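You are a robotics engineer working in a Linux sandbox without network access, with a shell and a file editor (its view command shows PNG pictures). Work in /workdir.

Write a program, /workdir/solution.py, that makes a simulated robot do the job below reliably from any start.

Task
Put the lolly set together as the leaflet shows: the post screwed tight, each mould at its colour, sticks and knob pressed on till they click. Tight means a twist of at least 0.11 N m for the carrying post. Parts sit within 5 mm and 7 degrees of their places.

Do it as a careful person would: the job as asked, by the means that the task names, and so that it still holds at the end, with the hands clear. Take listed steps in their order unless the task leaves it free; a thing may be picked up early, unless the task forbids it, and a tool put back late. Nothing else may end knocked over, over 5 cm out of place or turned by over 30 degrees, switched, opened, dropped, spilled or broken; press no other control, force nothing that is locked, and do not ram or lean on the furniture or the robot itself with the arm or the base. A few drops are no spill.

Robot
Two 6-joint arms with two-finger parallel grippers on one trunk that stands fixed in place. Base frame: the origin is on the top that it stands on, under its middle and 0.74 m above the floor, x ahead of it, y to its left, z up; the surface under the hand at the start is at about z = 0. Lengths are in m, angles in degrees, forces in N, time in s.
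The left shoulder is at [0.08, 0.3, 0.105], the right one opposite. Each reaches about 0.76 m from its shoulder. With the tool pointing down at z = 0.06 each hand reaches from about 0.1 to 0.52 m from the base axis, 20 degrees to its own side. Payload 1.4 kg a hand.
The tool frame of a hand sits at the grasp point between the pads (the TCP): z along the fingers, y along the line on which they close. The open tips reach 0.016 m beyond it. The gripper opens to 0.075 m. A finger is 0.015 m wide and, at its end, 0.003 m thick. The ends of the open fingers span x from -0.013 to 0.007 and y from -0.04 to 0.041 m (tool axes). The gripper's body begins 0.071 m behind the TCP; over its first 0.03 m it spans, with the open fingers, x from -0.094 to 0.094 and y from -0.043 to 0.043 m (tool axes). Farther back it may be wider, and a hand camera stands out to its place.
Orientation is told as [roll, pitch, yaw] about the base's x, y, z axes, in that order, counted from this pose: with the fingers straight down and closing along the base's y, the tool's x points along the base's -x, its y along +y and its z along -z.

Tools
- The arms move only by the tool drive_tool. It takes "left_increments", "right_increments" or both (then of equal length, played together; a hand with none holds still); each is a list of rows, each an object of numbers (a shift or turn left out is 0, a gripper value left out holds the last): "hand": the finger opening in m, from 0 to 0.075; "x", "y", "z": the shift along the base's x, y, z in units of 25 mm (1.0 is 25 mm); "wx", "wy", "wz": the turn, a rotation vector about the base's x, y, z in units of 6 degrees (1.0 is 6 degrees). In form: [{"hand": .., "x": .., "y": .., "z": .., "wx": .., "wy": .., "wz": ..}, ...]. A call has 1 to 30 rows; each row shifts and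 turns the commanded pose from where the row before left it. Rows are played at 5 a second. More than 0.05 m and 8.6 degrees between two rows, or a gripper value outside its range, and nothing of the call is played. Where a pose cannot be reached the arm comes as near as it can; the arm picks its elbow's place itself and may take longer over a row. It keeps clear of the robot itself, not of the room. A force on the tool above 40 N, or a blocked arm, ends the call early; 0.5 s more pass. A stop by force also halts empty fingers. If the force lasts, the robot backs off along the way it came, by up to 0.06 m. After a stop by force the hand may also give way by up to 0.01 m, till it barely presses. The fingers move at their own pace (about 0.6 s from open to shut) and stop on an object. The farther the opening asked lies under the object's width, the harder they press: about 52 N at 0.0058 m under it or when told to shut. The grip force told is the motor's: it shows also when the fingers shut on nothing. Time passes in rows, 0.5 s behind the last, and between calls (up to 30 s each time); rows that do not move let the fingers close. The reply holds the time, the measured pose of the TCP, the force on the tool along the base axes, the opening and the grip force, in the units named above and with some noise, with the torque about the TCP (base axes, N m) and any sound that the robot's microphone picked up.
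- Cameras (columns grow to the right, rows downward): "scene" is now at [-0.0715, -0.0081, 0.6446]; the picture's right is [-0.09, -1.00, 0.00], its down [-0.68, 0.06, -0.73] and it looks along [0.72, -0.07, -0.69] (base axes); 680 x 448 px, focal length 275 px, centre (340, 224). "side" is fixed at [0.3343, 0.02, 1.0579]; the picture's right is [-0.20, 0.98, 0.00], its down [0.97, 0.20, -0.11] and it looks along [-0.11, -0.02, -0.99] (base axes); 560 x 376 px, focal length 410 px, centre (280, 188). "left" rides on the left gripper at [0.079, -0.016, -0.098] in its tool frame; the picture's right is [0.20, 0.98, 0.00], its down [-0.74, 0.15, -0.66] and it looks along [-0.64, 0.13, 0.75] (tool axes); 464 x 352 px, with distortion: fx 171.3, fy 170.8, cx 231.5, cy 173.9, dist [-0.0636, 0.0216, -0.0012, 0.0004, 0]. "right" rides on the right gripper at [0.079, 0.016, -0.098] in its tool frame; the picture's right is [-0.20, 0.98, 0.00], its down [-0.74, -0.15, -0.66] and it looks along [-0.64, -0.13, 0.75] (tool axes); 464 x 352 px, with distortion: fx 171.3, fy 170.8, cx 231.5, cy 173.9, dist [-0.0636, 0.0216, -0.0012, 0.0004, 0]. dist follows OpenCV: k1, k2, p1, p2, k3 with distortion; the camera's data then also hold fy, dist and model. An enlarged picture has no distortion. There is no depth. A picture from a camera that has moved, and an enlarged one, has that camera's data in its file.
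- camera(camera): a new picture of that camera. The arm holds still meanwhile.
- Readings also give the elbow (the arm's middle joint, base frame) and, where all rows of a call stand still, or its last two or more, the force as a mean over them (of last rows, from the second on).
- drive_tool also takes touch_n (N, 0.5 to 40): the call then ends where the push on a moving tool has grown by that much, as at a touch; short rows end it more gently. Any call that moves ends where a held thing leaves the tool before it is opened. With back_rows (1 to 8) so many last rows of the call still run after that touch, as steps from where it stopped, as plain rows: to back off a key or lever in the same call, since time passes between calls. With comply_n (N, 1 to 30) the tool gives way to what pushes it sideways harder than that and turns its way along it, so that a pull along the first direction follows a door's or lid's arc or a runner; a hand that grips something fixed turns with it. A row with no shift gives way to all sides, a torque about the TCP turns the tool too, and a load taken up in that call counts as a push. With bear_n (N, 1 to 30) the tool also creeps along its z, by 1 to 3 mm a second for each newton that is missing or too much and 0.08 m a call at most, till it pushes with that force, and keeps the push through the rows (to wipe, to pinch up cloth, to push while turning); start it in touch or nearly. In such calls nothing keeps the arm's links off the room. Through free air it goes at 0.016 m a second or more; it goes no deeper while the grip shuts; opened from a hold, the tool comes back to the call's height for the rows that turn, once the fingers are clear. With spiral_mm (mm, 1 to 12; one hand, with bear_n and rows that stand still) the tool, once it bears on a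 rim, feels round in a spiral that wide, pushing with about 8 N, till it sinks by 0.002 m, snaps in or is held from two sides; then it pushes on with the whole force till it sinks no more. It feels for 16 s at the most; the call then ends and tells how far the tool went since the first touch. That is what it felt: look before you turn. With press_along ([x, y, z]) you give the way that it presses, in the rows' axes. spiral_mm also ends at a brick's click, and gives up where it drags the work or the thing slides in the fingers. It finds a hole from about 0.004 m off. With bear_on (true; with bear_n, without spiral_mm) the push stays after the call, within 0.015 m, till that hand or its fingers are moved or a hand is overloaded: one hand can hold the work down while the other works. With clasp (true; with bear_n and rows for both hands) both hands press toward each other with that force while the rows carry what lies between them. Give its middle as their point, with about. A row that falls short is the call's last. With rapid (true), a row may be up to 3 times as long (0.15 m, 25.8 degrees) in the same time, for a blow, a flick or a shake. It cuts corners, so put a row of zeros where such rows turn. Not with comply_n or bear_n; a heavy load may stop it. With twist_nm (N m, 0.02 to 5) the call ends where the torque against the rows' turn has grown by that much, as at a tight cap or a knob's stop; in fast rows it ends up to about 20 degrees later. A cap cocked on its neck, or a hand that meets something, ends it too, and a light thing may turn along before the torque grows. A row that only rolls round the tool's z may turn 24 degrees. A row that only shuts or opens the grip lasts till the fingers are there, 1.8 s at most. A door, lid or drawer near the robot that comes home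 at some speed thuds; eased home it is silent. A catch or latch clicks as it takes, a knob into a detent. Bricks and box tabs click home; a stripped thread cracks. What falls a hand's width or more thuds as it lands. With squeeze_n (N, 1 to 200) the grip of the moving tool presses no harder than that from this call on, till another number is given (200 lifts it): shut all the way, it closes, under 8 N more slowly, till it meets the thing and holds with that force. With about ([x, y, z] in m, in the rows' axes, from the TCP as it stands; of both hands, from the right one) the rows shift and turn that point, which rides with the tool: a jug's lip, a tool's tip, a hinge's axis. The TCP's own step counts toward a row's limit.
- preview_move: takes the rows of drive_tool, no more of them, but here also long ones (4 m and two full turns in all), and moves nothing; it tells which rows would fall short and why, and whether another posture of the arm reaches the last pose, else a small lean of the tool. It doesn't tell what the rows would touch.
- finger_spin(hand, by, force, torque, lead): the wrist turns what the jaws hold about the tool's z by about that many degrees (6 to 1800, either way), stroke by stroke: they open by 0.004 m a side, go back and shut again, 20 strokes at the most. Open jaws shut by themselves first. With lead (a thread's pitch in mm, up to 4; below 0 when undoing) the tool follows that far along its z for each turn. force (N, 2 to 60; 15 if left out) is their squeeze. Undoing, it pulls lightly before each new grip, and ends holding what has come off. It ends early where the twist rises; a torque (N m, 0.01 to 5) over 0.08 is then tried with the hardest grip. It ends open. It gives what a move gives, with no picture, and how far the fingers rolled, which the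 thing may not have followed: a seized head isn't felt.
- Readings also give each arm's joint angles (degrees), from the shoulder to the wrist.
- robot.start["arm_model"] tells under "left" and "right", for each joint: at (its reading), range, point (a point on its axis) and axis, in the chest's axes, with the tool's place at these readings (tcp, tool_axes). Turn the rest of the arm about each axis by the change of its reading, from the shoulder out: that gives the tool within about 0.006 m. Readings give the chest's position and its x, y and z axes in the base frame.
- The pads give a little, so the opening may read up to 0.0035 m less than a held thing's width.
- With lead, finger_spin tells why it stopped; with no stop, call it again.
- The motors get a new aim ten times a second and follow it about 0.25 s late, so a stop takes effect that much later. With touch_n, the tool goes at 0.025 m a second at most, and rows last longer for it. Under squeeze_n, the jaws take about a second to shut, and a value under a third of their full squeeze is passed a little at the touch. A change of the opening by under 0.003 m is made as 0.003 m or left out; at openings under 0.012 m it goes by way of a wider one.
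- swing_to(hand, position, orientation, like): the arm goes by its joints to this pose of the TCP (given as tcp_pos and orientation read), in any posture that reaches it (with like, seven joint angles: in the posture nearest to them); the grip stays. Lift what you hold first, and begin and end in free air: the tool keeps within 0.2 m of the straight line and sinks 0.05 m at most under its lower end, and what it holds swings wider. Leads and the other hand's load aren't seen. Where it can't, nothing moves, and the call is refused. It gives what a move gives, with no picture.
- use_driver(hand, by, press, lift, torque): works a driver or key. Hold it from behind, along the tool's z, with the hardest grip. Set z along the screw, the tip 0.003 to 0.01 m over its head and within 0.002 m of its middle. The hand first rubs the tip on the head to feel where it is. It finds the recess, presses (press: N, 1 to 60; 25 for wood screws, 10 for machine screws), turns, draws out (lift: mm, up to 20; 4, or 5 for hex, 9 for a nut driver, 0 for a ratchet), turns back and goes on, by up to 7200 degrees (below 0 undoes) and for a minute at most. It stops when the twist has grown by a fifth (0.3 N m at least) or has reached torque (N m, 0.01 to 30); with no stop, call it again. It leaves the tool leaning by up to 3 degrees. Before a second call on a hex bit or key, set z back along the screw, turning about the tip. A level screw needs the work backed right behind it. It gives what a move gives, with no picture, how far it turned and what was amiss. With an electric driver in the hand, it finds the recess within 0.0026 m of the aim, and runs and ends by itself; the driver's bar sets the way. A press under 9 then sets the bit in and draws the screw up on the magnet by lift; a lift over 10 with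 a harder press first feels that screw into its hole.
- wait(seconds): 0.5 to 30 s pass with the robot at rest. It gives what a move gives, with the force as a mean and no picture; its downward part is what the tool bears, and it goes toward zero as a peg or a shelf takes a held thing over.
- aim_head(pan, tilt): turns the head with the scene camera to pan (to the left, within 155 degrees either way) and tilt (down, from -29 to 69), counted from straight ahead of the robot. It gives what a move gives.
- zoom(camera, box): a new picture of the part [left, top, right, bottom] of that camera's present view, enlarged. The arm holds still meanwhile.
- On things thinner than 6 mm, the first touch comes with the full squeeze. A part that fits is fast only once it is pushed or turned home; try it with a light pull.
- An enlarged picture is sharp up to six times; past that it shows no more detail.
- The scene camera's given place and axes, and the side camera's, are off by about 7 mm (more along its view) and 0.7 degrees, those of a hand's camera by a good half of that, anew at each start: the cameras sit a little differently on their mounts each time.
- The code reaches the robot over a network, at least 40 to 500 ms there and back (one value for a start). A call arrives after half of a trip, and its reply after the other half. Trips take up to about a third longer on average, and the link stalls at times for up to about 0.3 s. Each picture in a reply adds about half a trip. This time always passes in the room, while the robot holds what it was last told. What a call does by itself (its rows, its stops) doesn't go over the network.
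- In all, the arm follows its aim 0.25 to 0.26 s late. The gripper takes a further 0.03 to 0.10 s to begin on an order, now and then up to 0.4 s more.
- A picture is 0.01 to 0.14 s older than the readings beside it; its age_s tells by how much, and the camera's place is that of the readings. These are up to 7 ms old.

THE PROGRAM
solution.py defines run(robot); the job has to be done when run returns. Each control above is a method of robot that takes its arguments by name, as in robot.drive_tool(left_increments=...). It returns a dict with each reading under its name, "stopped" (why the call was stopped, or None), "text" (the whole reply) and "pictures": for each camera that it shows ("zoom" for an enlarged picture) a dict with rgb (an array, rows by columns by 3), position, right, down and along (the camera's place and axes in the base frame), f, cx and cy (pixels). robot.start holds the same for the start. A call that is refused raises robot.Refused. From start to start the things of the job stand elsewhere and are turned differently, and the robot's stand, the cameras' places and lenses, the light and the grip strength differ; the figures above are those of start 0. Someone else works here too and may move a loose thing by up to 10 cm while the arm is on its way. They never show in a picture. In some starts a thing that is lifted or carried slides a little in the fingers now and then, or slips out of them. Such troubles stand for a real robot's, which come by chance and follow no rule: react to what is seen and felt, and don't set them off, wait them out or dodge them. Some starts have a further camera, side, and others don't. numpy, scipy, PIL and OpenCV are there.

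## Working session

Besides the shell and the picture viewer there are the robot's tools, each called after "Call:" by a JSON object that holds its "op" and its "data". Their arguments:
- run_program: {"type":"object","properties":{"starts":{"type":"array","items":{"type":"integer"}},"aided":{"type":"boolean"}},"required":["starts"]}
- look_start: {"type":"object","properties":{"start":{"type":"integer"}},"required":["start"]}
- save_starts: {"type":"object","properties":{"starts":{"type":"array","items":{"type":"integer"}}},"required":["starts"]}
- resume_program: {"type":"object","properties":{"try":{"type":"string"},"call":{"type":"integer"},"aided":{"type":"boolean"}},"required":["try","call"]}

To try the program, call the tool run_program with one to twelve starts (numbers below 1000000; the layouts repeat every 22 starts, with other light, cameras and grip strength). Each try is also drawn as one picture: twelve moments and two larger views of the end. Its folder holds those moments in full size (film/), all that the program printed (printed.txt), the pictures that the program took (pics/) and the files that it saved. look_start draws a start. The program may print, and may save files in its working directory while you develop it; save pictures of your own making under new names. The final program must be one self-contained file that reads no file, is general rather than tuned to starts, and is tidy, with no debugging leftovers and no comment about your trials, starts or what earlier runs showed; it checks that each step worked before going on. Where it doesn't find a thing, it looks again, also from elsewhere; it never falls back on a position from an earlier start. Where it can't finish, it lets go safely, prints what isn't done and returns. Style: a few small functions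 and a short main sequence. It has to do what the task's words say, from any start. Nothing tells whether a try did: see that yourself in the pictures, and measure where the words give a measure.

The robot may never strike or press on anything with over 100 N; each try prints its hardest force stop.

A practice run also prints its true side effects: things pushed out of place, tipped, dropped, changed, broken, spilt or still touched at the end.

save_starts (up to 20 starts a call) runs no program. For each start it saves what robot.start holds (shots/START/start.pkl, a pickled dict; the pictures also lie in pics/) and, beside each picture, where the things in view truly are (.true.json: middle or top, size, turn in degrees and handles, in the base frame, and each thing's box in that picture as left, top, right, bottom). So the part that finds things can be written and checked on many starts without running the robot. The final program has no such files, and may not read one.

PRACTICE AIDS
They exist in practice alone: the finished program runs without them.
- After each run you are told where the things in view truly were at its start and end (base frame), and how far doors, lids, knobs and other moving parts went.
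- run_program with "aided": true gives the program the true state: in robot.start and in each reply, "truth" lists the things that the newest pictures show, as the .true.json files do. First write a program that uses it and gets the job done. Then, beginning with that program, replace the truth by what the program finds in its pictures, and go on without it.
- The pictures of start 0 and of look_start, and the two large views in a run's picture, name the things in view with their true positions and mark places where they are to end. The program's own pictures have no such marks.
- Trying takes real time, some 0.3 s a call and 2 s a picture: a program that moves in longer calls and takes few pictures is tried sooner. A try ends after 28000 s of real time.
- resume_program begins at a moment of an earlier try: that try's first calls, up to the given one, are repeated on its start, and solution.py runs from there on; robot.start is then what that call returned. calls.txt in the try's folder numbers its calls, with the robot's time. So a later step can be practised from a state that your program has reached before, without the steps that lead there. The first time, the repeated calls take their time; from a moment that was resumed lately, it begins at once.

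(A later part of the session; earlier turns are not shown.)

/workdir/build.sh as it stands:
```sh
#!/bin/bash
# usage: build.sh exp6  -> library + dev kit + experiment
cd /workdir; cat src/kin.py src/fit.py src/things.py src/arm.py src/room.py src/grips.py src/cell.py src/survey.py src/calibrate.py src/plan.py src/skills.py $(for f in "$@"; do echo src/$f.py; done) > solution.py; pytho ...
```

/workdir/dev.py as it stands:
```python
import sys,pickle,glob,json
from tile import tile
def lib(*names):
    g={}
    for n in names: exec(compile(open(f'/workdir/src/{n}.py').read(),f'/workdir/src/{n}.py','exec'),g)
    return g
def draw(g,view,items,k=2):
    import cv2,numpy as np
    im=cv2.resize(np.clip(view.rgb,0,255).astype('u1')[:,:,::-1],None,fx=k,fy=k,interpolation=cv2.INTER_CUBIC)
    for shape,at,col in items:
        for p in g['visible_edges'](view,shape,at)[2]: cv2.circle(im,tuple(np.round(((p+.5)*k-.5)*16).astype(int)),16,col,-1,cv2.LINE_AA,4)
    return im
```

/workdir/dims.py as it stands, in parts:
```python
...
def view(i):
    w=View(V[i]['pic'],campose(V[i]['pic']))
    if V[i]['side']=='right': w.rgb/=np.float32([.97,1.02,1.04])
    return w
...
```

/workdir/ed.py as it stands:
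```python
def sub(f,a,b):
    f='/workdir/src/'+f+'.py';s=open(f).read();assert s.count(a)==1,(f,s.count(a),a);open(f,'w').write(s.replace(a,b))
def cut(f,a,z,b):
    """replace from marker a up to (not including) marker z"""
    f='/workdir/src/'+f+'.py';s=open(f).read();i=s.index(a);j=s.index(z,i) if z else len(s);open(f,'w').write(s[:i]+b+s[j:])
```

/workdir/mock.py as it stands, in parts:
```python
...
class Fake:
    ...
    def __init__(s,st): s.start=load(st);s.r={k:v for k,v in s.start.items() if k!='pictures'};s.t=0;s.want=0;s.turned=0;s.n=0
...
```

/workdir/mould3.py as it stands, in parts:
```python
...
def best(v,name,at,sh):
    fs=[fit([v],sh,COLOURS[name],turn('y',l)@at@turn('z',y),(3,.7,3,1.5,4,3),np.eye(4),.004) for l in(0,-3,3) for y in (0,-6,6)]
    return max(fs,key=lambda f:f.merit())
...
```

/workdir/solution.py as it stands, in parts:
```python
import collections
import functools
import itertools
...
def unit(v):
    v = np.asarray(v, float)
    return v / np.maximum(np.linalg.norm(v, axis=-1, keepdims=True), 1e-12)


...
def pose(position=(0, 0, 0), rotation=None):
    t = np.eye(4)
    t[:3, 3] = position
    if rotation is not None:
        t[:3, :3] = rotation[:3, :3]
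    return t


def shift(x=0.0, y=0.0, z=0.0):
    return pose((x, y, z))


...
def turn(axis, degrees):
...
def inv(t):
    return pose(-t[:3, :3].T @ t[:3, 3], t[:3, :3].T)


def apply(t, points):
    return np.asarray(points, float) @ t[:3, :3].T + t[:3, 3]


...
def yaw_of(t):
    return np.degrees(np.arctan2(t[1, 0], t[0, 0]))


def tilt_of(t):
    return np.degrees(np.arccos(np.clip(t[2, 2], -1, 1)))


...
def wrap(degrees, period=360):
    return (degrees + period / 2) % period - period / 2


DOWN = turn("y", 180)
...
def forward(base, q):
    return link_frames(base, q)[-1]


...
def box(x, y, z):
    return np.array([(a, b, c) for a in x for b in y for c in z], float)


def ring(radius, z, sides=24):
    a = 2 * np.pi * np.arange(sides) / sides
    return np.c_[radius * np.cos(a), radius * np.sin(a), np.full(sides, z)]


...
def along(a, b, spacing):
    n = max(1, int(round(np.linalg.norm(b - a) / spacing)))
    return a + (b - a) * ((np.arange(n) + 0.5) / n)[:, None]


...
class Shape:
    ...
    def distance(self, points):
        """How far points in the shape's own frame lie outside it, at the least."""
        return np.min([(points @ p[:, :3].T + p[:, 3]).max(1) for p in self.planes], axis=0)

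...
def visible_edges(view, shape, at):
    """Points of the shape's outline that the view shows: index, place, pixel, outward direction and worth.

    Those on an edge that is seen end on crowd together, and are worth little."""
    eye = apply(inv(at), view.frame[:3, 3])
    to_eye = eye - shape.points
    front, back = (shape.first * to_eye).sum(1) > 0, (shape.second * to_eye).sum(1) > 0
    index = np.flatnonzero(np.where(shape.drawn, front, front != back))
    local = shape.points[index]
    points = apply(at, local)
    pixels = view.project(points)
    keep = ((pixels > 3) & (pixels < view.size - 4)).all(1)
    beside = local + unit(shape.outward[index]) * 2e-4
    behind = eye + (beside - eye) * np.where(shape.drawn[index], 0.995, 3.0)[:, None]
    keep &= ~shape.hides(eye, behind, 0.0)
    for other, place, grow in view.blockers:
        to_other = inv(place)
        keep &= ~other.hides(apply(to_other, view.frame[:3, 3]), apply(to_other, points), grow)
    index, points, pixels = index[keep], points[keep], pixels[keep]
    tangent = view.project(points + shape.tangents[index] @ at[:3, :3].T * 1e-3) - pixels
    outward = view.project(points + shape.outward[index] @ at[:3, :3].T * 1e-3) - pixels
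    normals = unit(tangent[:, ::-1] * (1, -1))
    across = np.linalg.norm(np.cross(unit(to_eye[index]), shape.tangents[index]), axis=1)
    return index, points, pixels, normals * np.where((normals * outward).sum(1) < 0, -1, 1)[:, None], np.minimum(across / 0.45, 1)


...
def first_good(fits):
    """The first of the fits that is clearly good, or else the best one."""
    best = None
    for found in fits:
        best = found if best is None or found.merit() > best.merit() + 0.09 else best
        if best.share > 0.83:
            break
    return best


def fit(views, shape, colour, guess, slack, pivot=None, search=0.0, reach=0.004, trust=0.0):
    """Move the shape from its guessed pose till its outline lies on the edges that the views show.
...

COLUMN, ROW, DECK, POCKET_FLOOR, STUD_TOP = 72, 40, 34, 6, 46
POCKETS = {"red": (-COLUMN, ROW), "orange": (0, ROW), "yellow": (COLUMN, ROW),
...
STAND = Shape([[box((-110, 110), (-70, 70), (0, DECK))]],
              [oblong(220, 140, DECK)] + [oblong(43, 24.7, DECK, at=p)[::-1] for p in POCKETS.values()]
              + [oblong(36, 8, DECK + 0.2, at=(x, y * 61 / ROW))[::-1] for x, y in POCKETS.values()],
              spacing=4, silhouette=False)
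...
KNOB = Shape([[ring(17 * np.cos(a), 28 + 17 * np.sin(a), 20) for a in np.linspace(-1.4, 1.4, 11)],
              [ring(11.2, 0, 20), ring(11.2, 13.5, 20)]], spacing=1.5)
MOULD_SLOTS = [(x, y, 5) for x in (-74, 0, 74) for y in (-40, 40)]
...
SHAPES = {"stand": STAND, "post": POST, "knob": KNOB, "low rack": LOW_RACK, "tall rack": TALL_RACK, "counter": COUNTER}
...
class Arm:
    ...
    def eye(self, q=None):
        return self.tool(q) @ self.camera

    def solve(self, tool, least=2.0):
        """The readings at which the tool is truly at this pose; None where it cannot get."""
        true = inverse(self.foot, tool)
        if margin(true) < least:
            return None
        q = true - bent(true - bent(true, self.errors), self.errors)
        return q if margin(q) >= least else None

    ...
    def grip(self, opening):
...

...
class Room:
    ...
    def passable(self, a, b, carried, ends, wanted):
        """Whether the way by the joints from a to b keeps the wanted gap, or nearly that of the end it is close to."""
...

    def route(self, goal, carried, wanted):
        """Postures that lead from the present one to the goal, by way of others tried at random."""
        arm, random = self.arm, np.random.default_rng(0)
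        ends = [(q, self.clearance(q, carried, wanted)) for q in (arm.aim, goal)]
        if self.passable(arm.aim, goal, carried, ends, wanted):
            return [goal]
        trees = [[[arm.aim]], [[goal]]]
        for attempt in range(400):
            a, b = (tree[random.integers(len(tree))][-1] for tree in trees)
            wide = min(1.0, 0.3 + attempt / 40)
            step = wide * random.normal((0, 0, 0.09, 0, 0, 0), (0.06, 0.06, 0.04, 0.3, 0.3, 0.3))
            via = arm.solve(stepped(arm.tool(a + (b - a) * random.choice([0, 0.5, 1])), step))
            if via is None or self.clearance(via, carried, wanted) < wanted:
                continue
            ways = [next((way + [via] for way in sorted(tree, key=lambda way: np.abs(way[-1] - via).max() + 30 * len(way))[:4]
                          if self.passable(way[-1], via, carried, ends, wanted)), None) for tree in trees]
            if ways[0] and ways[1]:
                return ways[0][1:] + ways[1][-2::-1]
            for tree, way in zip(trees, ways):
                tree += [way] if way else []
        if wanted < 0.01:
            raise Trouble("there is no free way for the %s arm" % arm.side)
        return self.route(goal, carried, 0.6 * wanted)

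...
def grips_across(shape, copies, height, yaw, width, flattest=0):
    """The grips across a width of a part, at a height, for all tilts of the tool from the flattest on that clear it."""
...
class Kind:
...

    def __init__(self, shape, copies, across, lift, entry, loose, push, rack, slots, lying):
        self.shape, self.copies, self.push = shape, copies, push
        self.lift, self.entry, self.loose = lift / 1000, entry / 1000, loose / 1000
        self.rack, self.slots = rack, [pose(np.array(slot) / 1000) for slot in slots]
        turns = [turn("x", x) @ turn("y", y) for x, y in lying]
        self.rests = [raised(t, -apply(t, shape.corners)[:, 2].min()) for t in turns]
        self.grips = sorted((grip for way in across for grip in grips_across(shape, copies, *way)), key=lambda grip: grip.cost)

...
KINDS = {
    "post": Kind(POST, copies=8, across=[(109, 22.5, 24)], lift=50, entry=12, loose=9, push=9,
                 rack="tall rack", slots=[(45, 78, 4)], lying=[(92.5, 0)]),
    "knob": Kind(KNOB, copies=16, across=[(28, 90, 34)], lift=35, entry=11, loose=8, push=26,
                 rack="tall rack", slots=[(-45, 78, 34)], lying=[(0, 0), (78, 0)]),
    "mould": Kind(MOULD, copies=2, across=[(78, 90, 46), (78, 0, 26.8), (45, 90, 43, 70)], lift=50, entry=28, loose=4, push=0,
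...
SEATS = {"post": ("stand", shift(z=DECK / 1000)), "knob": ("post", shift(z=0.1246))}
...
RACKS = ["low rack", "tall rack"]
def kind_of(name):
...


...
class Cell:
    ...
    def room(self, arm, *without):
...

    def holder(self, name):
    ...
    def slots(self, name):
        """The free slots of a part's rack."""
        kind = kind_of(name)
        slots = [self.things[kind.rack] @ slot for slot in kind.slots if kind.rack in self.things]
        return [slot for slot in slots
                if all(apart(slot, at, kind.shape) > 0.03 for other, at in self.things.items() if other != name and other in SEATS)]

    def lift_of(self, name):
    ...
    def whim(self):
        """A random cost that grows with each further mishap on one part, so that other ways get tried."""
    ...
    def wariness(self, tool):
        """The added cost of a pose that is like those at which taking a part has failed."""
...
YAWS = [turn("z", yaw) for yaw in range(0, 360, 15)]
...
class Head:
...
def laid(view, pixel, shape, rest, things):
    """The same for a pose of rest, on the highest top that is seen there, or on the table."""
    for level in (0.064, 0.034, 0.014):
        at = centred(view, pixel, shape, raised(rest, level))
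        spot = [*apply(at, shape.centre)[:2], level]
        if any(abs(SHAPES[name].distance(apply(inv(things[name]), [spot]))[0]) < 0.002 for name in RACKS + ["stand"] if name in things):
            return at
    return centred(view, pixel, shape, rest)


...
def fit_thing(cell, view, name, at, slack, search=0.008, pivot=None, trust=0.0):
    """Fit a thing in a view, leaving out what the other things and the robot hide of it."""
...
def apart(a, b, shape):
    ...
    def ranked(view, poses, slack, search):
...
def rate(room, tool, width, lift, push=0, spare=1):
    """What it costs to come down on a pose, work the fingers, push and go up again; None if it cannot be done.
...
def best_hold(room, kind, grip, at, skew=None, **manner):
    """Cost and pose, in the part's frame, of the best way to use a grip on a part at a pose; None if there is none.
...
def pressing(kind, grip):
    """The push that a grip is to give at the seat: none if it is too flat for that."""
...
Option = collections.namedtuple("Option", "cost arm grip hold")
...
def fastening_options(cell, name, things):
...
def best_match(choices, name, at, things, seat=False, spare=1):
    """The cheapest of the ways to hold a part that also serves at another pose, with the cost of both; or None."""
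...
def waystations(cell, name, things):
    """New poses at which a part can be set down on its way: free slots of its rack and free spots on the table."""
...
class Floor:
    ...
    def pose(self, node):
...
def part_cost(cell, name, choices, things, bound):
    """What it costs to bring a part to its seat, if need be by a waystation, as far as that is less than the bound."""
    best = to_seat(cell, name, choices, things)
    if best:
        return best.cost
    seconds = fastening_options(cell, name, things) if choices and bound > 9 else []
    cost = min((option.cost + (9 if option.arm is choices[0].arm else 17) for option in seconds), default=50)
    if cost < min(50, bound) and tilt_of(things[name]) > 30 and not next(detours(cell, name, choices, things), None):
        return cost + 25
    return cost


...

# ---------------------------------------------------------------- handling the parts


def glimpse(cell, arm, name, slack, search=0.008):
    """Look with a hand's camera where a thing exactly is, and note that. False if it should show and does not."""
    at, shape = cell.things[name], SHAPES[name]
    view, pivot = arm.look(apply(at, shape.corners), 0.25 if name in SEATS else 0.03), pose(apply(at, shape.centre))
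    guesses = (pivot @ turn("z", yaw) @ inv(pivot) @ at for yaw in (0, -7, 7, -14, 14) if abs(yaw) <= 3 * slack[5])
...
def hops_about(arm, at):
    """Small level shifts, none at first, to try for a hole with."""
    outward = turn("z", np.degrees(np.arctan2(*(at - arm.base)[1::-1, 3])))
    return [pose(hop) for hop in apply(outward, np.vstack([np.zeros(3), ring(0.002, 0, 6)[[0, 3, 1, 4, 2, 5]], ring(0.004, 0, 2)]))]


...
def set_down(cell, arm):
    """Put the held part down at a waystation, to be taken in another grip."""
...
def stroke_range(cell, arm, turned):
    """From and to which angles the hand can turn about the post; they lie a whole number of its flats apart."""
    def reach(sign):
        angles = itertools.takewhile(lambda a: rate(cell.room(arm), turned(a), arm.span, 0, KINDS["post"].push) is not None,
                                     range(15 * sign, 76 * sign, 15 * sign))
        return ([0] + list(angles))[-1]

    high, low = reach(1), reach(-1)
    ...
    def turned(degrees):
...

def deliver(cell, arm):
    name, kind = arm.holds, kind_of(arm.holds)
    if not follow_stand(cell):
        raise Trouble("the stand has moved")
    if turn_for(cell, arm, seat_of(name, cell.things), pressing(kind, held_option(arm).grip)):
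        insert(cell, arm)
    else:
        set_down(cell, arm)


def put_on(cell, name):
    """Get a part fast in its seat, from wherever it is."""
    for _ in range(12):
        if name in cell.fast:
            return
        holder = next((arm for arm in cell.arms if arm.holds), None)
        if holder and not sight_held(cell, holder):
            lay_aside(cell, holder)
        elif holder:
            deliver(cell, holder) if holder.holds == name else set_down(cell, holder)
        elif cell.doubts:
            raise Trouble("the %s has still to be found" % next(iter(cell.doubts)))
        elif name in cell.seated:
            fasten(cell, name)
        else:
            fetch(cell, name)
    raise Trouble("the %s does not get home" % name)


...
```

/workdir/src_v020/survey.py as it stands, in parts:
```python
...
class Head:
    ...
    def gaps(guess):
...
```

View /tmp/stands.png

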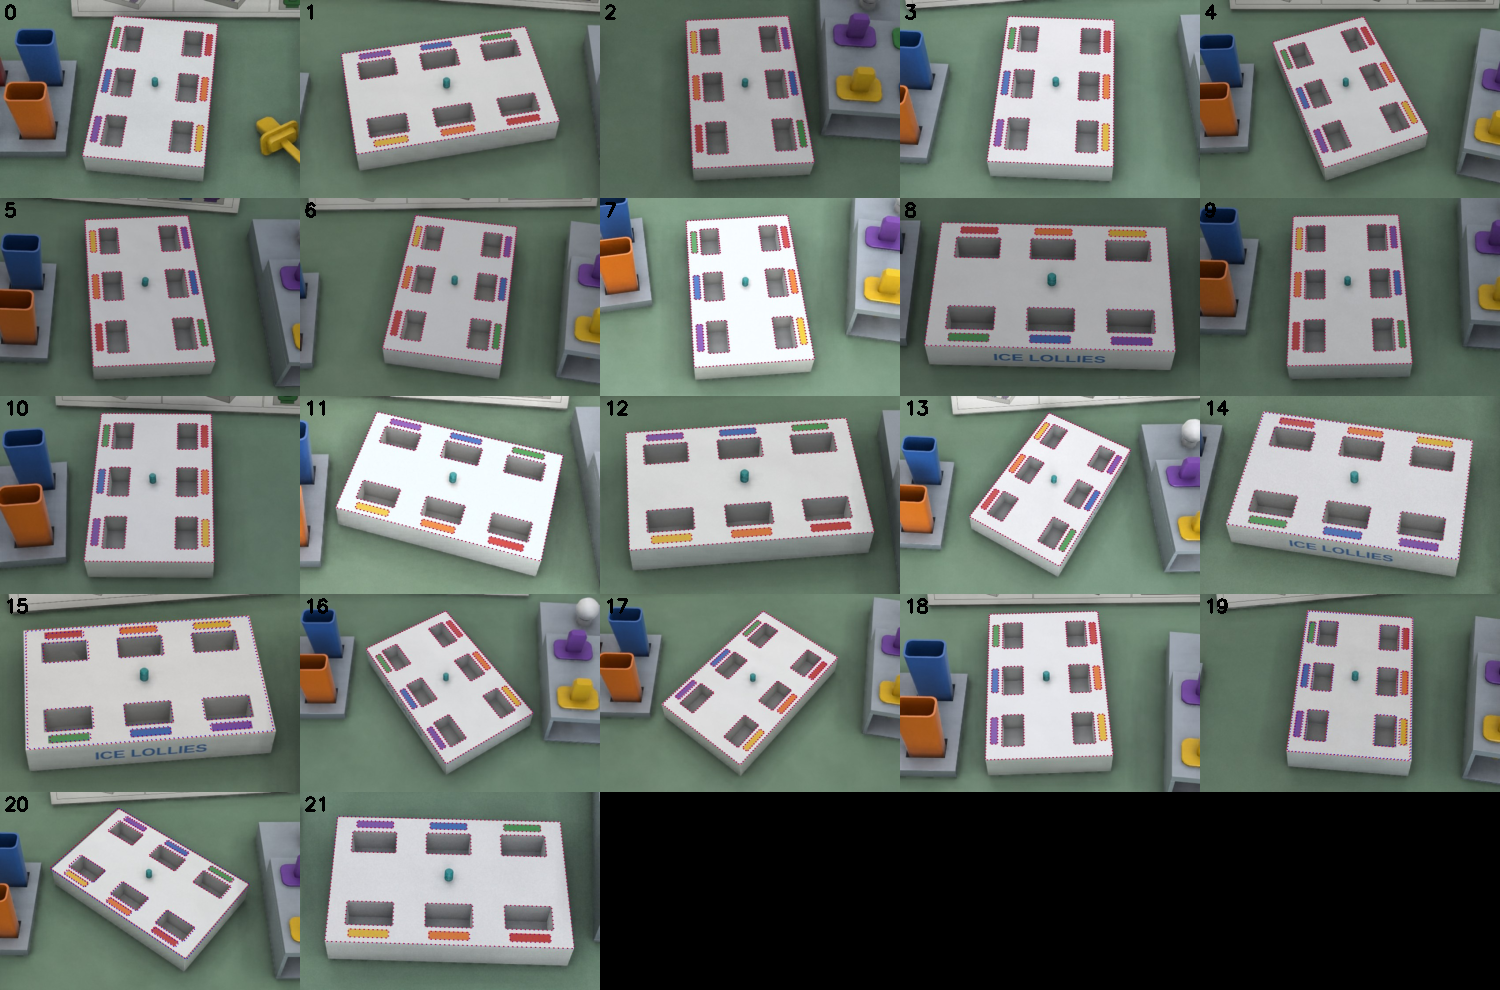

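```bash
cd /workdir && for f in kin fit things arm room grips cell survey calibrate plan skills main; do awk -v f=$f 'length>120 {print f":"NR": "$0}' src/$f.py; done
```

```text
fit:148:     return index, points, pixels, normals * np.where((normals * outward).sum(1) < 0, -1, 1)[:, None], np.minimum(across / 0.45, 1)
fit:217:     slack is how far the guess may be off (mm and degrees), along and about the axes of the frame pivot. Without a colour
things:28: COUNTER = Shape([[box((50, 620), (-70, -12), (0, 170))], [box((50, 620), (-70, -50), (170, 450))]], spacing=6, silhouette=False)
arm:100:         return (forward(self.base, q)[2, 3] - np.array([forward(self.base, q + e)[2, 3] for e in np.eye(6) * 0.1])) / np.radians(0.1)
arm:103:         """The pose to order for the soft joints to stay at q while the tool pushes straight down with so many newtons."""
room:10: CAMERA = Shape([[box((68, 108), (-3, 35), (-93, -133))], [box((-15,), (-6, 6), (-108, -122)), box((80,), (8, 22), (-106, -120))]],
room:106:             ways = [next((way + [via] for way in sorted(tree, key=lambda way: np.abs(way[-1] - via).max() + 30 * len(way))[:4]
grips:34:     """A kind of part (mm). It is lifted by so much to come free; entry is how far above its seat it meets its host, loose
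grips:35:     how high it may stand once it is in, and push the most that fastening it takes (N). It comes in the slots of a rack, and
grips:44:         self.grips = sorted((grip for way in across for grip in grips_across(shape, copies, *way)), key=lambda grip: grip.cost)
grips:55:     "mould": Kind(MOULD, copies=2, across=[(78, 90, 46), (78, 0, 26.8), (45, 90, 43, 70)], lift=50, entry=28, loose=4, push=0,
grips:68: STEPS = [["post"], ["knob"]] + [[colour + kind for colour in row] for row in (("yellow", "orange", "red"), ("purple", "blue", "green"))
cell:8:     doubts holds the things that are still to be found for sure, each with its best fit so far, and stops the waystations
cell:50:                 if all(apart(slot, at, kind.shape) > 0.03 for other, at in self.things.items() if other != name and other in SEATS)]
survey:77:         if any(abs(SHAPES[name].distance(apply(inv(things[name]), [spot]))[0]) < 0.002 for name in RACKS + ["stand"] if name in things):
survey:112:     circles = cv2.HoughCircles(np.clip(view.rgb.min(2), 0, 255).astype(np.uint8), cv2.HOUGH_GRADIENT, 1, radius, param1=50,
survey:117:     return [laid(view, pixel, KNOB, rest, things) for pixel in pixels[:10] for rest in [upright] + [yaw @ lying for yaw in YAWS[::2]]]
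survey:122:     parts = [(at[:2, 3] @ (1, 1j), np.array([slot[:2, 3] @ (1, 1j) for slot in kind_of(name).slots])) for name, at in things.items()
survey:134:         if misses < ranked[0][0] + 0.012 and all(np.abs(at - other)[:2].dot((0.1, 0, 0, 1)).max() > 0.015 for other in guesses):
survey:143:         around = [shift(*step) @ things[name] for step in box(*[np.arange(-0.09, 0.1, 0.03)] * 2, [0])] if name in things else []
survey:149:         return tilt_of(at) < 30 and any(np.hypot(*(at - place)[:2, 3]) < 0.02 and (at - place)[2, 3] > 0.004 for place in places)
calibrate:40:         askew = view.frame @ shift(y=0.1, z=-0.1) @ turn("x", nod) @ turn("z", roll) @ shift(y=-0.1, z=0.1) @ inv(view.frame)
calibrate:41:         found = fit([view], STAND, "white", askew @ stand, (40, 40, 40, 6, 6, 6), search=0.04 if wide else 0.015, reach=0.012)
plan:69:                     found.append(Option(grip.cost + best[0] + cell.whim() + cell.wariness(at @ best[1]), arm, grip, best[1]))
plan:88:         there = best_hold(rooms[option.arm], kind, option.grip, at, push=pressing(kind, option.grip) * seat, spare=spare)
plan:98:         return next((best._replace(cost=best.cost + second.cost) for second in fastening_options(cell, name, things)), None)
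plan:139:     """The cheapest of the first few of these, or else a new waystation at which there are many ways to hold the part."""
plan:142:         served = [(at, best_match(choices, name, at, cell.things, **manner)) for at in waystations(cell, name, cell.things)]
plan:166:         toll = np.where(self.gaps < min(0.004, self.gaps[start]), np.inf, 1 + 30 * np.clip(1 - self.gaps / 0.025, 0, 1) ** 3)
plan:184:                 cv2.fillConvexPoly(free, cv2.convexHull(np.round(apply(at, piece)[:, :2] * 500 + (150, 300)).astype(np.int32)), 0)
plan:187:         outline = np.vstack([corners] + [along(a, b, 0.01) for a, b in zip(corners, np.roll(corners, 1, 0))]) @ (1, 1j, 0)
plan:195:         return np.hypot(np.linalg.norm(self.nodes[:, :2] - at[:2, 3], axis=1), wrap(self.nodes[:, 2] - yaw_of(at)) / 750)
plan:256:         arms = sorted(cell.arms, key=lambda arm: sum(np.linalg.norm((cell.things[name] - arm.base)[:2, 3]) for name in names))
skills:28:     found = first_good(fit_thing(cell, view, name, at, (3, 0.5, 3, 0.7, 4, 0.7), search, tool, 0.3) for at, search in guesses)
skills:130:     return [pose(hop) for hop in apply(outward, np.vstack([np.zeros(3), ring(0.002, 0, 6)[[0, 3, 1, 4, 2, 5]], ring(0.004, 0, 2)]))]
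skills:171:     tools = [shift(*spot, 0.022) @ turn("z", np.degrees(np.arctan2(*(spot - arm.base[:2, 3])[::-1]))) @ turn("y", -30) @ DOWN
skills:187:     Near the end it may stand on the rim, so there it is eased before each push, and set over the middle or a little beside."""
skills:207:     sight(cell, arm, host, {"stand": (4, 4, 1, 0.2, 0.2, 2), "post": (2, 2, 0.2, 0.2, 0.2, 4)}.get(host, (2, 2, 0.3, 1, 1, 2)))
skills:219:         angles = itertools.takewhile(lambda a: rate(cell.room(arm), turned(a), arm.span, 0, KINDS["post"].push) is not None,
```

```bash
cd /workdir && grep -n "out of reach" runs/034_start*/log.txt | cut -c1-220; python - <<'E'
import glob,re,numpy as np,collections
# how often the fallbacks were needed in run 034
for d in sorted(glob.glob('runs/034_start*')):
    L=open(d+'/log.txt').read().split('\n')
    c=collections.Counter(m.group(1) for l in L for m in [re.search(r'> ([A-Z_]+)',l)] if m)
    low=[(re.search(r'fit \S+ (.*?) pic',l).group(1),float(re.search(r'share ([0-9.]+)',l).group(1))) for l in L if ' fit hand' in l and float(re.search(r'share ([0-9.]+)',l).group(1))<.62 and int(re.search(r' n \d+/(\d+)',l).group(1))>=25]
    print(d[-3:],{k:c[k] for k in('LOWER','SINK','FASTEN','SET_DOWN','LOOK_AROUND','CARRY_STAND','GET_BEARINGS')},low)
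E
```

```text
runs/034_start255/log.txt:511:1460.0 #647   REPLY drive_tool None {'right hand out of reach, approached as far as the arm can': "row 8 (row 8: the arm would meet the robot's body; short by 0.006 m and 2.0 degrees)"}
runs/034_start255/log.txt:514:1461.2 #649   REPLY drive_tool None {'right hand out of reach, approached as far as the arm can': "row 1 (row 1: the arm would meet the robot's body; short by 0.008 m and 0.0 degrees)"}
runs/034_start255/log.txt:515:1462.0 #650   REPLY drive_tool None {'right hand out of reach, approached as far as the arm can': "row 1 (row 1: the arm would meet the robot's body; short by 0.008 m and 0.0 degrees)"}
runs/034_start255/log.txt:516:1463.0 #651   REPLY drive_tool None {'right hand out of reach, approached as far as the arm can': "row 1 (row 1: the arm would meet the robot's body; short by 0.008 m and 0.0 degrees)"}
runs/034_start255/log.txt:517:1463.8 #652   REPLY drive_tool None {'right hand out of reach, approached as far as the arm can': "row 1 (row 1: the arm would meet the robot's body; short by 0.008 m and 0.0 degrees)"}
242 {'LOWER': 15, 'SINK': 30, 'FASTEN': 2, 'SET_DOWN': 1, 'LOOK_AROUND': 0, 'CARRY_STAND': 3, 'GET_BEARINGS': 2} []
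243 {'LOWER': 14, 'SINK': 32, 'FASTEN': 1, 'SET_DOWN': 0, 'LOOK_AROUND': 0, 'CARRY_STAND': 2, 'GET_BEARINGS': 2} []
244 {'LOWER': 14, 'SINK': 28, 'FASTEN': 1, 'SET_DOWN': 0, 'LOOK_AROUND': 0, 'CARRY_STAND': 2, 'GET_BEARINGS': 2} []
245 {'LOWER': 15, 'SINK': 30, 'FASTEN': 1, 'SET_DOWN': 1, 'LOOK_AROUND': 0, 'CARRY_STAND': 5, 'GET_BEARINGS': 2} []
246 {'LOWER': 14, 'SINK': 28, 'FASTEN': 1, 'SET_DOWN': 0, 'LOOK_AROUND': 0, 'CARRY_STAND': 4, 'GET_BEARINGS': 2} []
247 {'LOWER': 15, 'SINK': 46, 'FASTEN': 1, 'SET_DOWN': 1, 'LOOK_AROUND': 1, 'CARRY_STAND': 3, 'GET_BEARINGS': 2} []
248 {'LOWER': 14, 'SINK': 28, 'FASTEN': 1, 'SET_DOWN': 0, 'LOOK_AROUND': 0, 'CARRY_STAND': 4, 'GET_BEARINGS': 2} []
249 {'LOWER': 14, 'SINK': 32, 'FASTEN': 1, 'SET_DOWN': 0, 'LOOK_AROUND': 0, 'CARRY_STAND': 4, 'GET_BEARINGS': 2} []
250 {'LOWER': 14, 'SINK': 28, 'FASTEN': 1, 'SET_DOWN': 0, 'LOOK_AROUND': 0, 'CARRY_STAND': 3, 'GET_BEARINGS': 2} []
253 {'LOWER': 15, 'SINK': 40, 'FASTEN': 1, 'SET_DOWN': 1, 'LOOK_AROUND': 1, 'CARRY_STAND': 4, 'GET_BEARINGS': 2} [('green mould', 0.61)]
254 {'LOWER': 15, 'SINK': 30, 'FASTEN': 1, 'SET_DOWN': 1, 'LOOK_AROUND': 0, 'CARRY_STAND': 2, 'GET_BEARINGS': 2} [('blue stick', 0.58)]
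255 {'LOWER': 16, 'SINK': 32, 'FASTEN': 1, 'SET_DOWN': 2, 'LOOK_AROUND': 1, 'CARRY_STAND': 5, 'GET_BEARINGS': 3} []
```

```bash
cd /workdir && python - <<'E'
from ed import *
sub('kin','import collections\n','''"""Puts the lolly set together: post, knob, then each row's moulds and their sticks.

Things are found by fitting their outlines to the cameras' pictures, and the errors of the soft arms are measured on the
stand. Each part is fetched, aimed by eye, and screwed or pressed home; after any mishap everything is looked at anew.
The main sequence is at the end of the file.
"""
import collections
''')
sub('fit','''    across = np.linalg.norm(np.cross(unit(to_eye[index]), shape.tangents[index]), axis=1)
    return index, points, pixels, normals * np.where((normals * outward).sum(1) < 0, -1, 1)[:, None], np.minimum(across / 0.45, 1)
''','''    normals *= np.where((normals * outward).sum(1) < 0, -1, 1)[:, None]
    across = np.linalg.norm(np.cross(unit(to_eye[index]), shape.tangents[index]), axis=1)
    return index, points, pixels, normals, np.minimum(across / 0.45, 1)
''')
sub('fit','''    slack is how far the guess may be off (mm and degrees), along and about the axes of the frame pivot. Without a colour
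    any edge counts; with one, edges that do not show it count by trust, since gloss may hide it."""''','''    slack is how far the guess may be off (mm and degrees), along and about the axes of the frame pivot. Without a
    colour any edge counts; with one, edges that do not show it count by trust, since gloss may hide it."""''')
sub('things','COLUMN, ROW, DECK, POCKET_FLOOR, STUD_TOP = 72, 40, 34, 6, 46','COLUMN, ROW, DECK, POCKET_FLOOR = 72, 40, 34, 6')
sub('things','(170, 450))]], spacing=6, silhouette=False)','(170, 450))]],\n                spacing=6, silhouette=False)')
sub('arm','''        return (forward(self.base, q)[2, 3] - np.array([forward(self.base, q + e)[2, 3] for e in np.eye(6) * 0.1])) / np.radians(0.1)
''','''        heights = np.array([forward(self.base, q + step)[2, 3] for step in np.eye(6) * 0.1])
        return (forward(self.base, q)[2, 3] - heights) / np.radians(0.1)
''')
sub('arm','for the soft joints to stay at q while the tool pushes straight down with so many newtons.','for the soft joints to stay at q while the tool pushes down with so many newtons.')
sub('room','''(-93, -133))], [box((-15,), (-6, 6), (-108, -122)), box((80,), (8, 22), (-106, -120))]],
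               spacing=7)''','''(-93, -133))],
                [box((-15,), (-6, 6), (-108, -122)), box((80,), (8, 22), (-106, -120))]], spacing=7)''')
sub('room','''            ways = [next((way + [via] for way in sorted(tree, key=lambda way: np.abs(way[-1] - via).max() + 30 * len(way))[:4]
                          if self.passable(way[-1], via, carried, ends, wanted)), None) for tree in trees]
''','''            ways = [self.branch(tree, via, carried, ends, wanted) for tree in trees]
''')
sub('room','''    def route(self, goal, carried, wanted):''','''    def branch(self, tree, via, carried, ends, wanted):
        """One of the ways of a tree, led on to a further posture; None if none of the nearest gets there."""
        nearest = sorted(tree, key=lambda way: np.abs(way[-1] - via).max() + 30 * len(way))[:4]
        return next((way + [via] for way in nearest if self.passable(way[-1], via, carried, ends, wanted)), None)

    def route(self, goal, carried, wanted):''')
cut('grips','    """A kind of part (mm).','    def __init__(self, shape, copies, across','''    """A kind of part (mm).

    It is lifted by so much to come free; entry is how far above its seat it meets its host, loose how high it may
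    stand once it is in, and push the most that fastening it takes (N). It comes in the slots of a rack, and lies on
    the table turned about x and y."""

''')
sub('grips','''for grip in grips_across(shape, copies, *way)), key=lambda grip: grip.cost)''','''for grip in grips_across(shape, copies, *way)),
                            key=lambda grip: grip.cost)''')
sub('grips','''(45, 90, 43, 70)], lift=50, entry=28, loose=4, push=0,
                  rack="low rack", slots=MOULD_SLOTS,''','''(45, 90, 43, 70)],
                  lift=50, entry=28, loose=4, push=0, rack="low rack", slots=MOULD_SLOTS,''')
cut('grips','STEPS = [','ORDER = ','''ROWS = [("yellow", "orange", "red"), ("purple", "blue", "green")]
STEPS = [["post"], ["knob"]] + [[colour + kind for colour in row] for row in ROWS for kind in (" mould", " stick")]
''')
sub('cell','''    doubts holds the things that are still to be found for sure, each with its best fit so far, and stops the waystations
    at which each part has been set down."""''','''    doubts holds the things that are still to be found for sure, each with its best fit so far, and stops the
    waystations at which each part has been set down."""''')
sub('cell','''        return [slot for slot in slots
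                if all(apart(slot, at, kind.shape) > 0.03 for other, at in self.things.items() if other != name and other in SEATS)]
''','''        others = [at for other, at in self.things.items() if other != name and other in SEATS]
        return [slot for slot in slots if all(apart(slot, at, kind.shape) > 0.03 for at in others)]
''')
sub('survey','''    for level in (0.064, 0.034, 0.014):''','''    tops = [(SHAPES[name], inv(things[name])) for name in RACKS + ["stand"] if name in things]
    for level in (0.064, 0.034, 0.014):''')
sub('survey','''        if any(abs(SHAPES[name].distance(apply(inv(things[name]), [spot]))[0]) < 0.002 for name in RACKS + ["stand"] if name in things):''','''        if any(abs(top.distance(apply(to_top, [spot]))[0]) < 0.002 for top, to_top in tops):''')
sub('survey','''    circles = cv2.HoughCircles(np.clip(view.rgb.min(2), 0, 255).astype(np.uint8), cv2.HOUGH_GRADIENT, 1, radius, param1=50,
                               param2=8, minRadius=int(0.7 * radius), maxRadius=int(1.4 * radius) + 1)''','''    pale = np.clip(view.rgb.min(2), 0, 255).astype(np.uint8)
    circles = cv2.HoughCircles(pale, cv2.HOUGH_GRADIENT, 1, radius, param1=50, param2=8,
                               minRadius=int(0.7 * radius), maxRadius=int(1.4 * radius) + 1)''')
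sub('survey','''    return [laid(view, pixel, KNOB, rest, things) for pixel in pixels[:10] for rest in [upright] + [yaw @ lying for yaw in YAWS[::2]]]''','''    rests = [upright] + [yaw @ lying for yaw in YAWS[::2]]
    return [laid(view, pixel, KNOB, rest, things) for pixel in pixels[:10] for rest in rests]''')
sub('survey','''for slot in kind_of(name).slots])) for name, at in things.items()
             if name in SEATS and kind_of(name).rack == rack and abs(''','''for slot in kind_of(name).slots]))
             for name, at in things.items()
             if name in SEATS and kind_of(name).rack == rack and abs(''')
sub('survey','''        if misses < ranked[0][0] + 0.012 and all(np.abs(at - other)[:2].dot((0.1, 0, 0, 1)).max() > 0.015 for other in guesses):''','''        new = all(np.abs(at - other)[:2].dot((0.1, 0, 0, 1)).max() > 0.015 for other in guesses)
        if new and misses < ranked[0][0] + 0.012:''')
sub('survey','''        around = [shift(*step) @ things[name] for step in box(*[np.arange(-0.09, 0.1, 0.03)] * 2, [0])] if name in things else []''','''        steps = box(*[np.arange(-0.09, 0.1, 0.03)] * 2, [0]) if name in things else []
        around = [shift(*step) @ things[name] for step in steps]''')
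sub('survey','''        return tilt_of(at) < 30 and any(np.hypot(*(at - place)[:2, 3]) < 0.02 and (at - place)[2, 3] > 0.004 for place in places)''','''        offsets = [(at - place)[:3, 3] for place in places]
        return tilt_of(at) < 30 and any(np.hypot(x, y) < 0.02 and z > 0.004 for x, y, z in offsets)''')
sub('calibrate','''    best = None
    for nod, roll''','''    best, wrist = None, view.frame @ shift(y=0.1, z=-0.1)
    for nod, roll''')
sub('calibrate','''        askew = view.frame @ shift(y=0.1, z=-0.1) @ turn("x", nod) @ turn("z", roll) @ shift(y=-0.1, z=0.1) @ inv(view.frame)
        found = fit([view], STAND, "white", askew @ stand, (40, 40, 40, 6, 6, 6), search=0.04 if wide else 0.015, reach=0.012)''','''        guess = wrist @ turn("x", nod) @ turn("z", roll) @ inv(wrist) @ stand
        found = fit([view], STAND, "white", guess, (40, 40, 40, 6, 6, 6), search=0.04 if wide else 0.015, reach=0.012)''')
sub('plan','''                    found.append(Option(grip.cost + best[0] + cell.whim() + cell.wariness(at @ best[1]), arm, grip, best[1]))''','''                    cost = grip.cost + best[0] + cell.whim() + cell.wariness(at @ best[1])
                    found.append(Option(cost, arm, grip, best[1]))''')
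sub('plan','''        there = best_hold(rooms[option.arm], kind, option.grip, at, push=pressing(kind, option.grip) * seat, spare=spare)''','''        push = pressing(kind, option.grip) * seat
        there = best_hold(rooms[option.arm], kind, option.grip, at, push=push, spare=spare)''')
sub('plan','''        return next((best._replace(cost=best.cost + second.cost) for second in fastening_options(cell, name, things)), None)''','''        seconds = fastening_options(cell, name, things)
        return best._replace(cost=best.cost + seconds[0].cost) if seconds else None''')
sub('plan','or else a new waystation at which there are many ways to hold the part.','or else a new waystation with many ways to hold the part.')
sub('plan','''        served = [(at, best_match(choices, name, at, cell.things, **manner)) for at in waystations(cell, name, cell.things)]''','''        stations = waystations(cell, name, cell.things)
        served = [(at, best_match(choices, name, at, cell.things, **manner)) for at in stations]''')
sub('plan','''        toll = np.where(self.gaps < min(0.004, self.gaps[start]), np.inf, 1 + 30 * np.clip(1 - self.gaps / 0.025, 0, 1) ** 3)''','''        blocked = self.gaps < min(0.004, self.gaps[start])
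        toll = np.where(blocked, np.inf, 1 + 30 * np.clip(1 - self.gaps / 0.025, 0, 1) ** 3)''')
sub('plan','''                cv2.fillConvexPoly(free, cv2.convexHull(np.round(apply(at, piece)[:, :2] * 500 + (150, 300)).astype(np.int32)), 0)''','''                pixels = np.round(apply(at, piece)[:, :2] * 500 + (150, 300)).astype(np.int32)
                cv2.fillConvexPoly(free, cv2.convexHull(pixels), 0)''')
sub('plan','''        outline = np.vstack([corners] + [along(a, b, 0.01) for a, b in zip(corners, np.roll(corners, 1, 0))]) @ (1, 1j, 0)''','''        sides = [along(a, b, 0.01) for a, b in zip(corners, np.roll(corners, 1, 0))]
        outline = np.vstack([corners] + sides) @ (1, 1j, 0)''')
sub('plan','''        return np.hypot(np.linalg.norm(self.nodes[:, :2] - at[:2, 3], axis=1), wrap(self.nodes[:, 2] - yaw_of(at)) / 750)''','''        turns = wrap(self.nodes[:, 2] - yaw_of(at))
        return np.hypot(np.linalg.norm(self.nodes[:, :2] - at[:2, 3], axis=1), turns / 750)''')
sub('plan','''        arms = sorted(cell.arms, key=lambda arm: sum(np.linalg.norm((cell.things[name] - arm.base)[:2, 3]) for name in names))''','''        spots = np.array([cell.things[name][:2, 3] for name in names])
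        arms = sorted(cell.arms, key=lambda arm: np.linalg.norm(spots - arm.base[:2, 3], axis=1).sum())''')
sub('skills','''    found = first_good(fit_thing(cell, view, name, at, (3, 0.5, 3, 0.7, 4, 0.7), search, tool, 0.3) for at, search in guesses)''','''    found = first_good(fit_thing(cell, view, name, at, IN_FINGERS, search, tool, trust=0.3) for at, search in guesses)''')
sub('skills','''handling the parts

''','''handling the parts

# How far off a guess may be (mm and degrees): for a held part along the tool's axes, and for the host that it goes on.
IN_FINGERS = (3, 0.5, 3, 0.7, 4, 0.7)
HOST_SLACK = {"stand": (4, 4, 1, 0.2, 0.2, 2), "post": (2, 2, 0.2, 0.2, 0.2, 4), "mould": (2, 2, 0.3, 1, 1, 2)}

''')
sub('skills','''{"stand": (4, 4, 1, 0.2, 0.2, 2), "post": (2, 2, 0.2, 0.2, 0.2, 4)}.get(host, (2, 2, 0.3, 1, 1, 2)))''','''HOST_SLACK[host.split()[-1]])''')
sub('skills','''    outward = turn("z", np.degrees(np.arctan2(*(at - arm.base)[1::-1, 3])))
    return [pose(hop) for hop in apply(outward, np.vstack([np.zeros(3), ring(0.002, 0, 6)[[0, 3, 1, 4, 2, 5]], ring(0.004, 0, 2)]))]''','''    hops = np.vstack([np.zeros(3), ring(0.002, 0, 6)[[0, 3, 1, 4, 2, 5]], ring(0.004, 0, 2)])
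    return [pose(hop) for hop in apply(arm.facing(at[:2, 3]), hops)]''')
sub('skills','''    tools = [shift(*spot, 0.022) @ turn("z", np.degrees(np.arctan2(*(spot - arm.base[:2, 3])[::-1]))) @ turn("y", -30) @ DOWN
''','''    tools = [shift(*spot, 0.022) @ arm.facing(spot) @ turn("y", -30) @ DOWN
''')
sub('arm','''    def solve(self, tool, least=2.0):''','''    def facing(self, spot):
        """The turn about the upright that points from the arm's foot to a spot."""
        x, y = spot - self.base[:2, 3]
        return turn("z", np.degrees(np.arctan2(y, x)))

    def solve(self, tool, least=2.0):''')
sub('skills','''    Near the end it may stand on the rim, so there it is eased before each push, and set over the middle or a little beside."""''','''    Near the end it may stand on the rim, so there it is eased before each push, and set over the middle or a little
    beside."""''')
sub('skills','''    def reach(sign):
        angles = itertools.takewhile(lambda a: rate(cell.room(arm), turned(a), arm.span, 0, KINDS["post"].push) is not None,
                                     range(15 * sign, 76 * sign, 15 * sign))
        return ([0] + list(angles))[-1]
''','''    def possible(angle):
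        return rate(cell.room(arm), turned(angle), arm.span, 0, KINDS["post"].push) is not None

    def reach(sign):
        return [0, *itertools.takewhile(possible, range(15 * sign, 76 * sign, 15 * sign))][-1]
''')
sub('main','''        elif holder:
            deliver(cell, holder) if holder.holds == name else set_down(cell, holder)
''','''        elif holder and holder.holds == name:
            deliver(cell, holder)
        elif holder:
            set_down(cell, holder)
''')
sub('main','''def deliver(cell, arm):
''','''def deliver(cell, arm):
    """Put the held part in its seat, or down at a waystation if this grip does not serve there."""
''')
E
./build.sh main; awk 'length>120 {print NR": "$0}' solution.py; wc -l solution.py; (timeout 250 python mock.py 0 & timeout 250 python mock.py 11; wait)
```

```text
2103 solution.py
11 cpu 55s sim 1891s calls 678 pp:r20 pp:r20 kk:r25 ym:l30 om:l45 rm:l20 |(378 -55 y103 t0) kk:r35 ys:l50 os:r45 rs:r71 via(184 -47 y30 t108) rs:r75 rs:r20 |(248 -35 y-175 t0) kk:r40 pm:l0 bm:l50 gm:l20 |(348 -55 y-62 t0) kk:l40 ps:r20 bs:l75 bs:r45 gs:r25 
   The lolly set is put together.
0 cpu 61s sim 2015s calls 725 pp:r35 pp:l25 kk:r35 |(220 -30 y32 t0) kk:l40 kk:l30 ym:l45 om:l50 rm:l20 |(230 50 y152 t0) kk:r35 kk:l30 ys:r100 via(148 -120 y90 t108) ys:r70 ys:r20 os:r55 rs:r20 |(270 -30 y-148 t0) kk:l40 pm:l35 bm:l50 gm:l35 |(330 -20 y-43 t0) kk:l40 ps:r20 bs:l75 bs:r45 gs:r20 
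   The lolly set is put together.
```

```bash
cd /workdir && cat sv3.py replay.py dev.py | head -120; cat src/exp16.py
```

```text
from replay import *
g=lib('kin','fit','things','arm','room','grips','cell','survey','calibrate','plan','skills','main');globals().update(g)
src=open('src/devkit.py').read();exec(src[src.index('def true_name'):src.index('def note_truth')])
def P(t): return '(%.0f %.0f %.0f y%.0f t%.0f)'%(*t[:3,3]*1000,yaw_of(t),tilt_of(t))
def setup(run):
    R=Replay(run);cell=Cell(R)
    for a in cell.arms:
        a.aim=a.park;a.joints=(lambda a=a:a.park)
    cell.head=Head(R);return R,cell
def truth_of(st):
    T={}
    for k in (st%22,st%22+22):
        try: T.update({true_name(n):true_pose(t) for n,t in truth(k).items() if true_name(n) in SHAPES})
        except FileNotFoundError: pass
    return T
def overlay(view,items):
    im=np.ascontiguousarray(np.clip(view.rgb,0,255).astype('u1')[:,:,::-1])
    for shape,at,col in items:
        for p in visible_edges(view,shape,at)[2]: cv2.circle(im,tuple(np.round(p*16).astype(int)),14,col,-1,cv2.LINE_AA,4)
    return im
def check(run):
    R,cell=setup(run);t=time.time();survey(cell);T=truth_of(R.st);c=lambda n,at:apply(at,SHAPES[n].centre)
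    off={n:(c(n,cell.things[n])-c(n,T[n]))*1000 for n in T if n in cell.things};med=np.median(list(off.values()),0)
    bad=['%s %s %s'%(n,(off[n]-med).round().astype(int),P(cell.things[n])) for n in off if np.abs(off[n]-med).max()>(6.5 if n!='low rack' else 8) or abs(abs(tilt_of(cell.things[n])-90)-abs(tilt_of(T[n])-90))>25]
    print(run,'%.0fs'%(time.time()-t),R.n,'off',med.round(),'MISSING',[n for n in RACKS+ORDER if n not in cell.things],'BAD',bad,'DOUBT',{n:f and round(f.share,2) for n,f in cell.doubts.items()},flush=True)
    w=cell.head.look(TABLE,0);w.blockers=[]
    cv2.imwrite(f'/tmp/sv_{run}.jpg',overlay(w,[(SHAPES[n],at,(0,0,255)) for n,at in cell.things.items() if n!='counter']))
    pickle.dump((cell.things,cell.head.fix),open(f'/tmp/sv_{run}.pkl','wb'))
if __name__=='__main__':
    for r in (sys.argv[1:] or RUNS): check(r)
"""Offline survey on the scene zooms that a run recorded at its start."""
from dev import *
import numpy as np,cv2,time,sys,json,glob,os,pickle,re
from lay import truth,load
def recorded(run):
    fs=sorted(glob.glob(f'runs/{run}/pics/*_*.json'),key=lambda f:int(os.path.basename(f).split('_')[0]));lens=None;Z=[]
    for f in fs:
        if f.endswith('true.json'): continue
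        n=int(os.path.basename(f).split('_')[0]);j=json.load(open(f))
        if n==0: continue
        j['rgb']=cv2.imread(f[:-5]+'.png')[:,:,::-1]
        if f.endswith('_scene.json'): lens=j;continue
        if lens is None or np.abs(np.array(j['position'])-lens['position']).max()>1e-3: break
        Z.append(j)
    return lens,Z
class Replay:
    Refused=KeyError
    def __init__(s,run):
        s.lens,s.Z=recorded(run);s.st=int(run.split('start')[1]);s.start=load(s.st%22);s.n=0
        s.Z.sort(key=lambda z:z['f'])
    def aim_head(s,**k): pass
    def camera(s,camera): return {'pictures':{'scene':s.lens}}
    def zoom(s,camera,box):
        s.n+=1;L=s.lens;k=680/(box[2]-box[0]);f=L['f']*k;cx=(L['cx']-box[0])*k;cy=(L['cy']-box[1])*k
        out=None
        for z in [L]+s.Z:
            if out is not None and z['f']>f*1.6 and f<1.5*L['f']: continue
            a=f/z['f'];M=np.array([[a,0,cx-.5-a*(z['cx']-.5)],[0,a,cy-.5-a*(z['cy']-.5)]])
            src=z['rgb'].astype('f4')
            if a<.8: src=cv2.GaussianBlur(src,(0,0),.35/a)
            im=cv2.warpAffine(src,M,(680,448),flags=cv2.INTER_CUBIC,borderMode=cv2.BORDER_REPLICATE)
            m=cv2.warpAffine(np.ones(src.shape[:2],'f4'),M,(680,448))>.999
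            if out is None: out=im;continue
            if m.sum()<200: continue
            if m.mean()>.93: out=np.where(m[...,None],im,out*im[m].mean()/out[m].mean());continue
            m=cv2.GaussianBlur(cv2.erode(m.astype('f4'),np.ones((9,9))),(0,0),2)[...,None]
            im*=(out*m).sum()/max((im*m).sum(),1);out=out*(1-m)+im*m
        return {'pictures':{'zoom':dict(L,rgb=np.clip(out,0,255).astype('u1'),f=f,cx=cx,cy=cy)}}
def run_truth(run):
    return None
RUNS=sorted(os.path.basename(r) for r in glob.glob('runs/02[05]_start*'))
import sys,pickle,glob,json
from tile import tile
def lib(*names):
    g={}
    for n in names: exec(compile(open(f'/workdir/src/{n}.py').read(),f'/workdir/src/{n}.py','exec'),g)
    return g
def draw(g,view,items,k=2):
    import cv2,numpy as np
    im=cv2.resize(np.clip(view.rgb,0,255).astype('u1')[:,:,::-1],None,fx=k,fy=k,interpolation=cv2.INTER_CUBIC)
    for shape,at,col in items:
        for p in g['visible_edges'](view,shape,at)[2]: cv2.circle(im,tuple(np.round(((p+.5)*k-.5)*16).astype(int)),16,col,-1,cv2.LINE_AA,4)
    return im

def resumed(robot,errors,side,name):
    robot.start=dict(robot.start,pictures={s:robot.camera(camera=s)['pictures'][s] for s in ('left','right')})
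    cell=Cell(robot);arm=cell.arms[side=='right'];arm.set_errors(np.array(errors));arm.holds=name
    return cell,arm
def rel(robot,name):
    robot.camera(camera='right');s,m=raw(name+' stick'),raw(name+' mould');return 'stick %s y%.0f t%.0f mould %s y%.0f t%.0f'%(np.array(s[0])*1000,s[1],s[2],np.array(m[0])*1000,m[1],m[2])
def state(arm,tool): e=step_between(tool,arm.tool());return 'h%.1f lat[%.1f %.1f] F%s'%(e[2]*1000,e[0]*1000,e[1]*1000,np.array(arm.reply[arm.side+'_wrist_force']))
OFF=(0,-6)
def _run(robot):
    cell,arm=resumed(robot,[0.31,0.01,-0.11,1.83,1.3,3.33,0.04,0.03,0.3,-1.06,3.97,0.65,-3.69,-0.25,-0.26,-0.26,1.67,-3.18,-2.9,-0.03,-0.7],'right','orange stick')
    tool=pose((0.3379,-0.0164,0.1169),arm.tool()[:3,:3])
    t=shift(OFF[0]/1000,OFF[1]/1000)@tool;log('OFFSET',OFF)
    arm.slide(raised(t,0.048),shake=1,push=0)
    for h in range(40,-1,-5):
        arm.slide(raised(t,h/1000),pace=0.002,shake=0.8);log('   aim',h,state(arm,tool),rel(robot,'orange'))
        if arm.above(raised(t,h/1000))>0.008: break
    for force in (3,6):
        arm.slide(raised(t,arm.above(t)),shake=0.6,push=force);log('   off push',force,state(arm,tool),rel(robot,'orange'),arm.clicked)
    for _ in range(2):
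        arm.slide(raised(tool,arm.above(tool)),shake=1,push=0);log('   centred',state(arm,tool),rel(robot,'orange'),arm.clicked)
    for force in (2,4,8,12,16,20):
        for _ in range(3):
            before=arm.above(tool);arm.slide(raised(tool,before-0.002),shake=0.6,push=force);log('   push',force,state(arm,tool),rel(robot,'orange'),arm.clicked)
            if arm.clicked: return
            if before-arm.above(tool)<0.002: break
```

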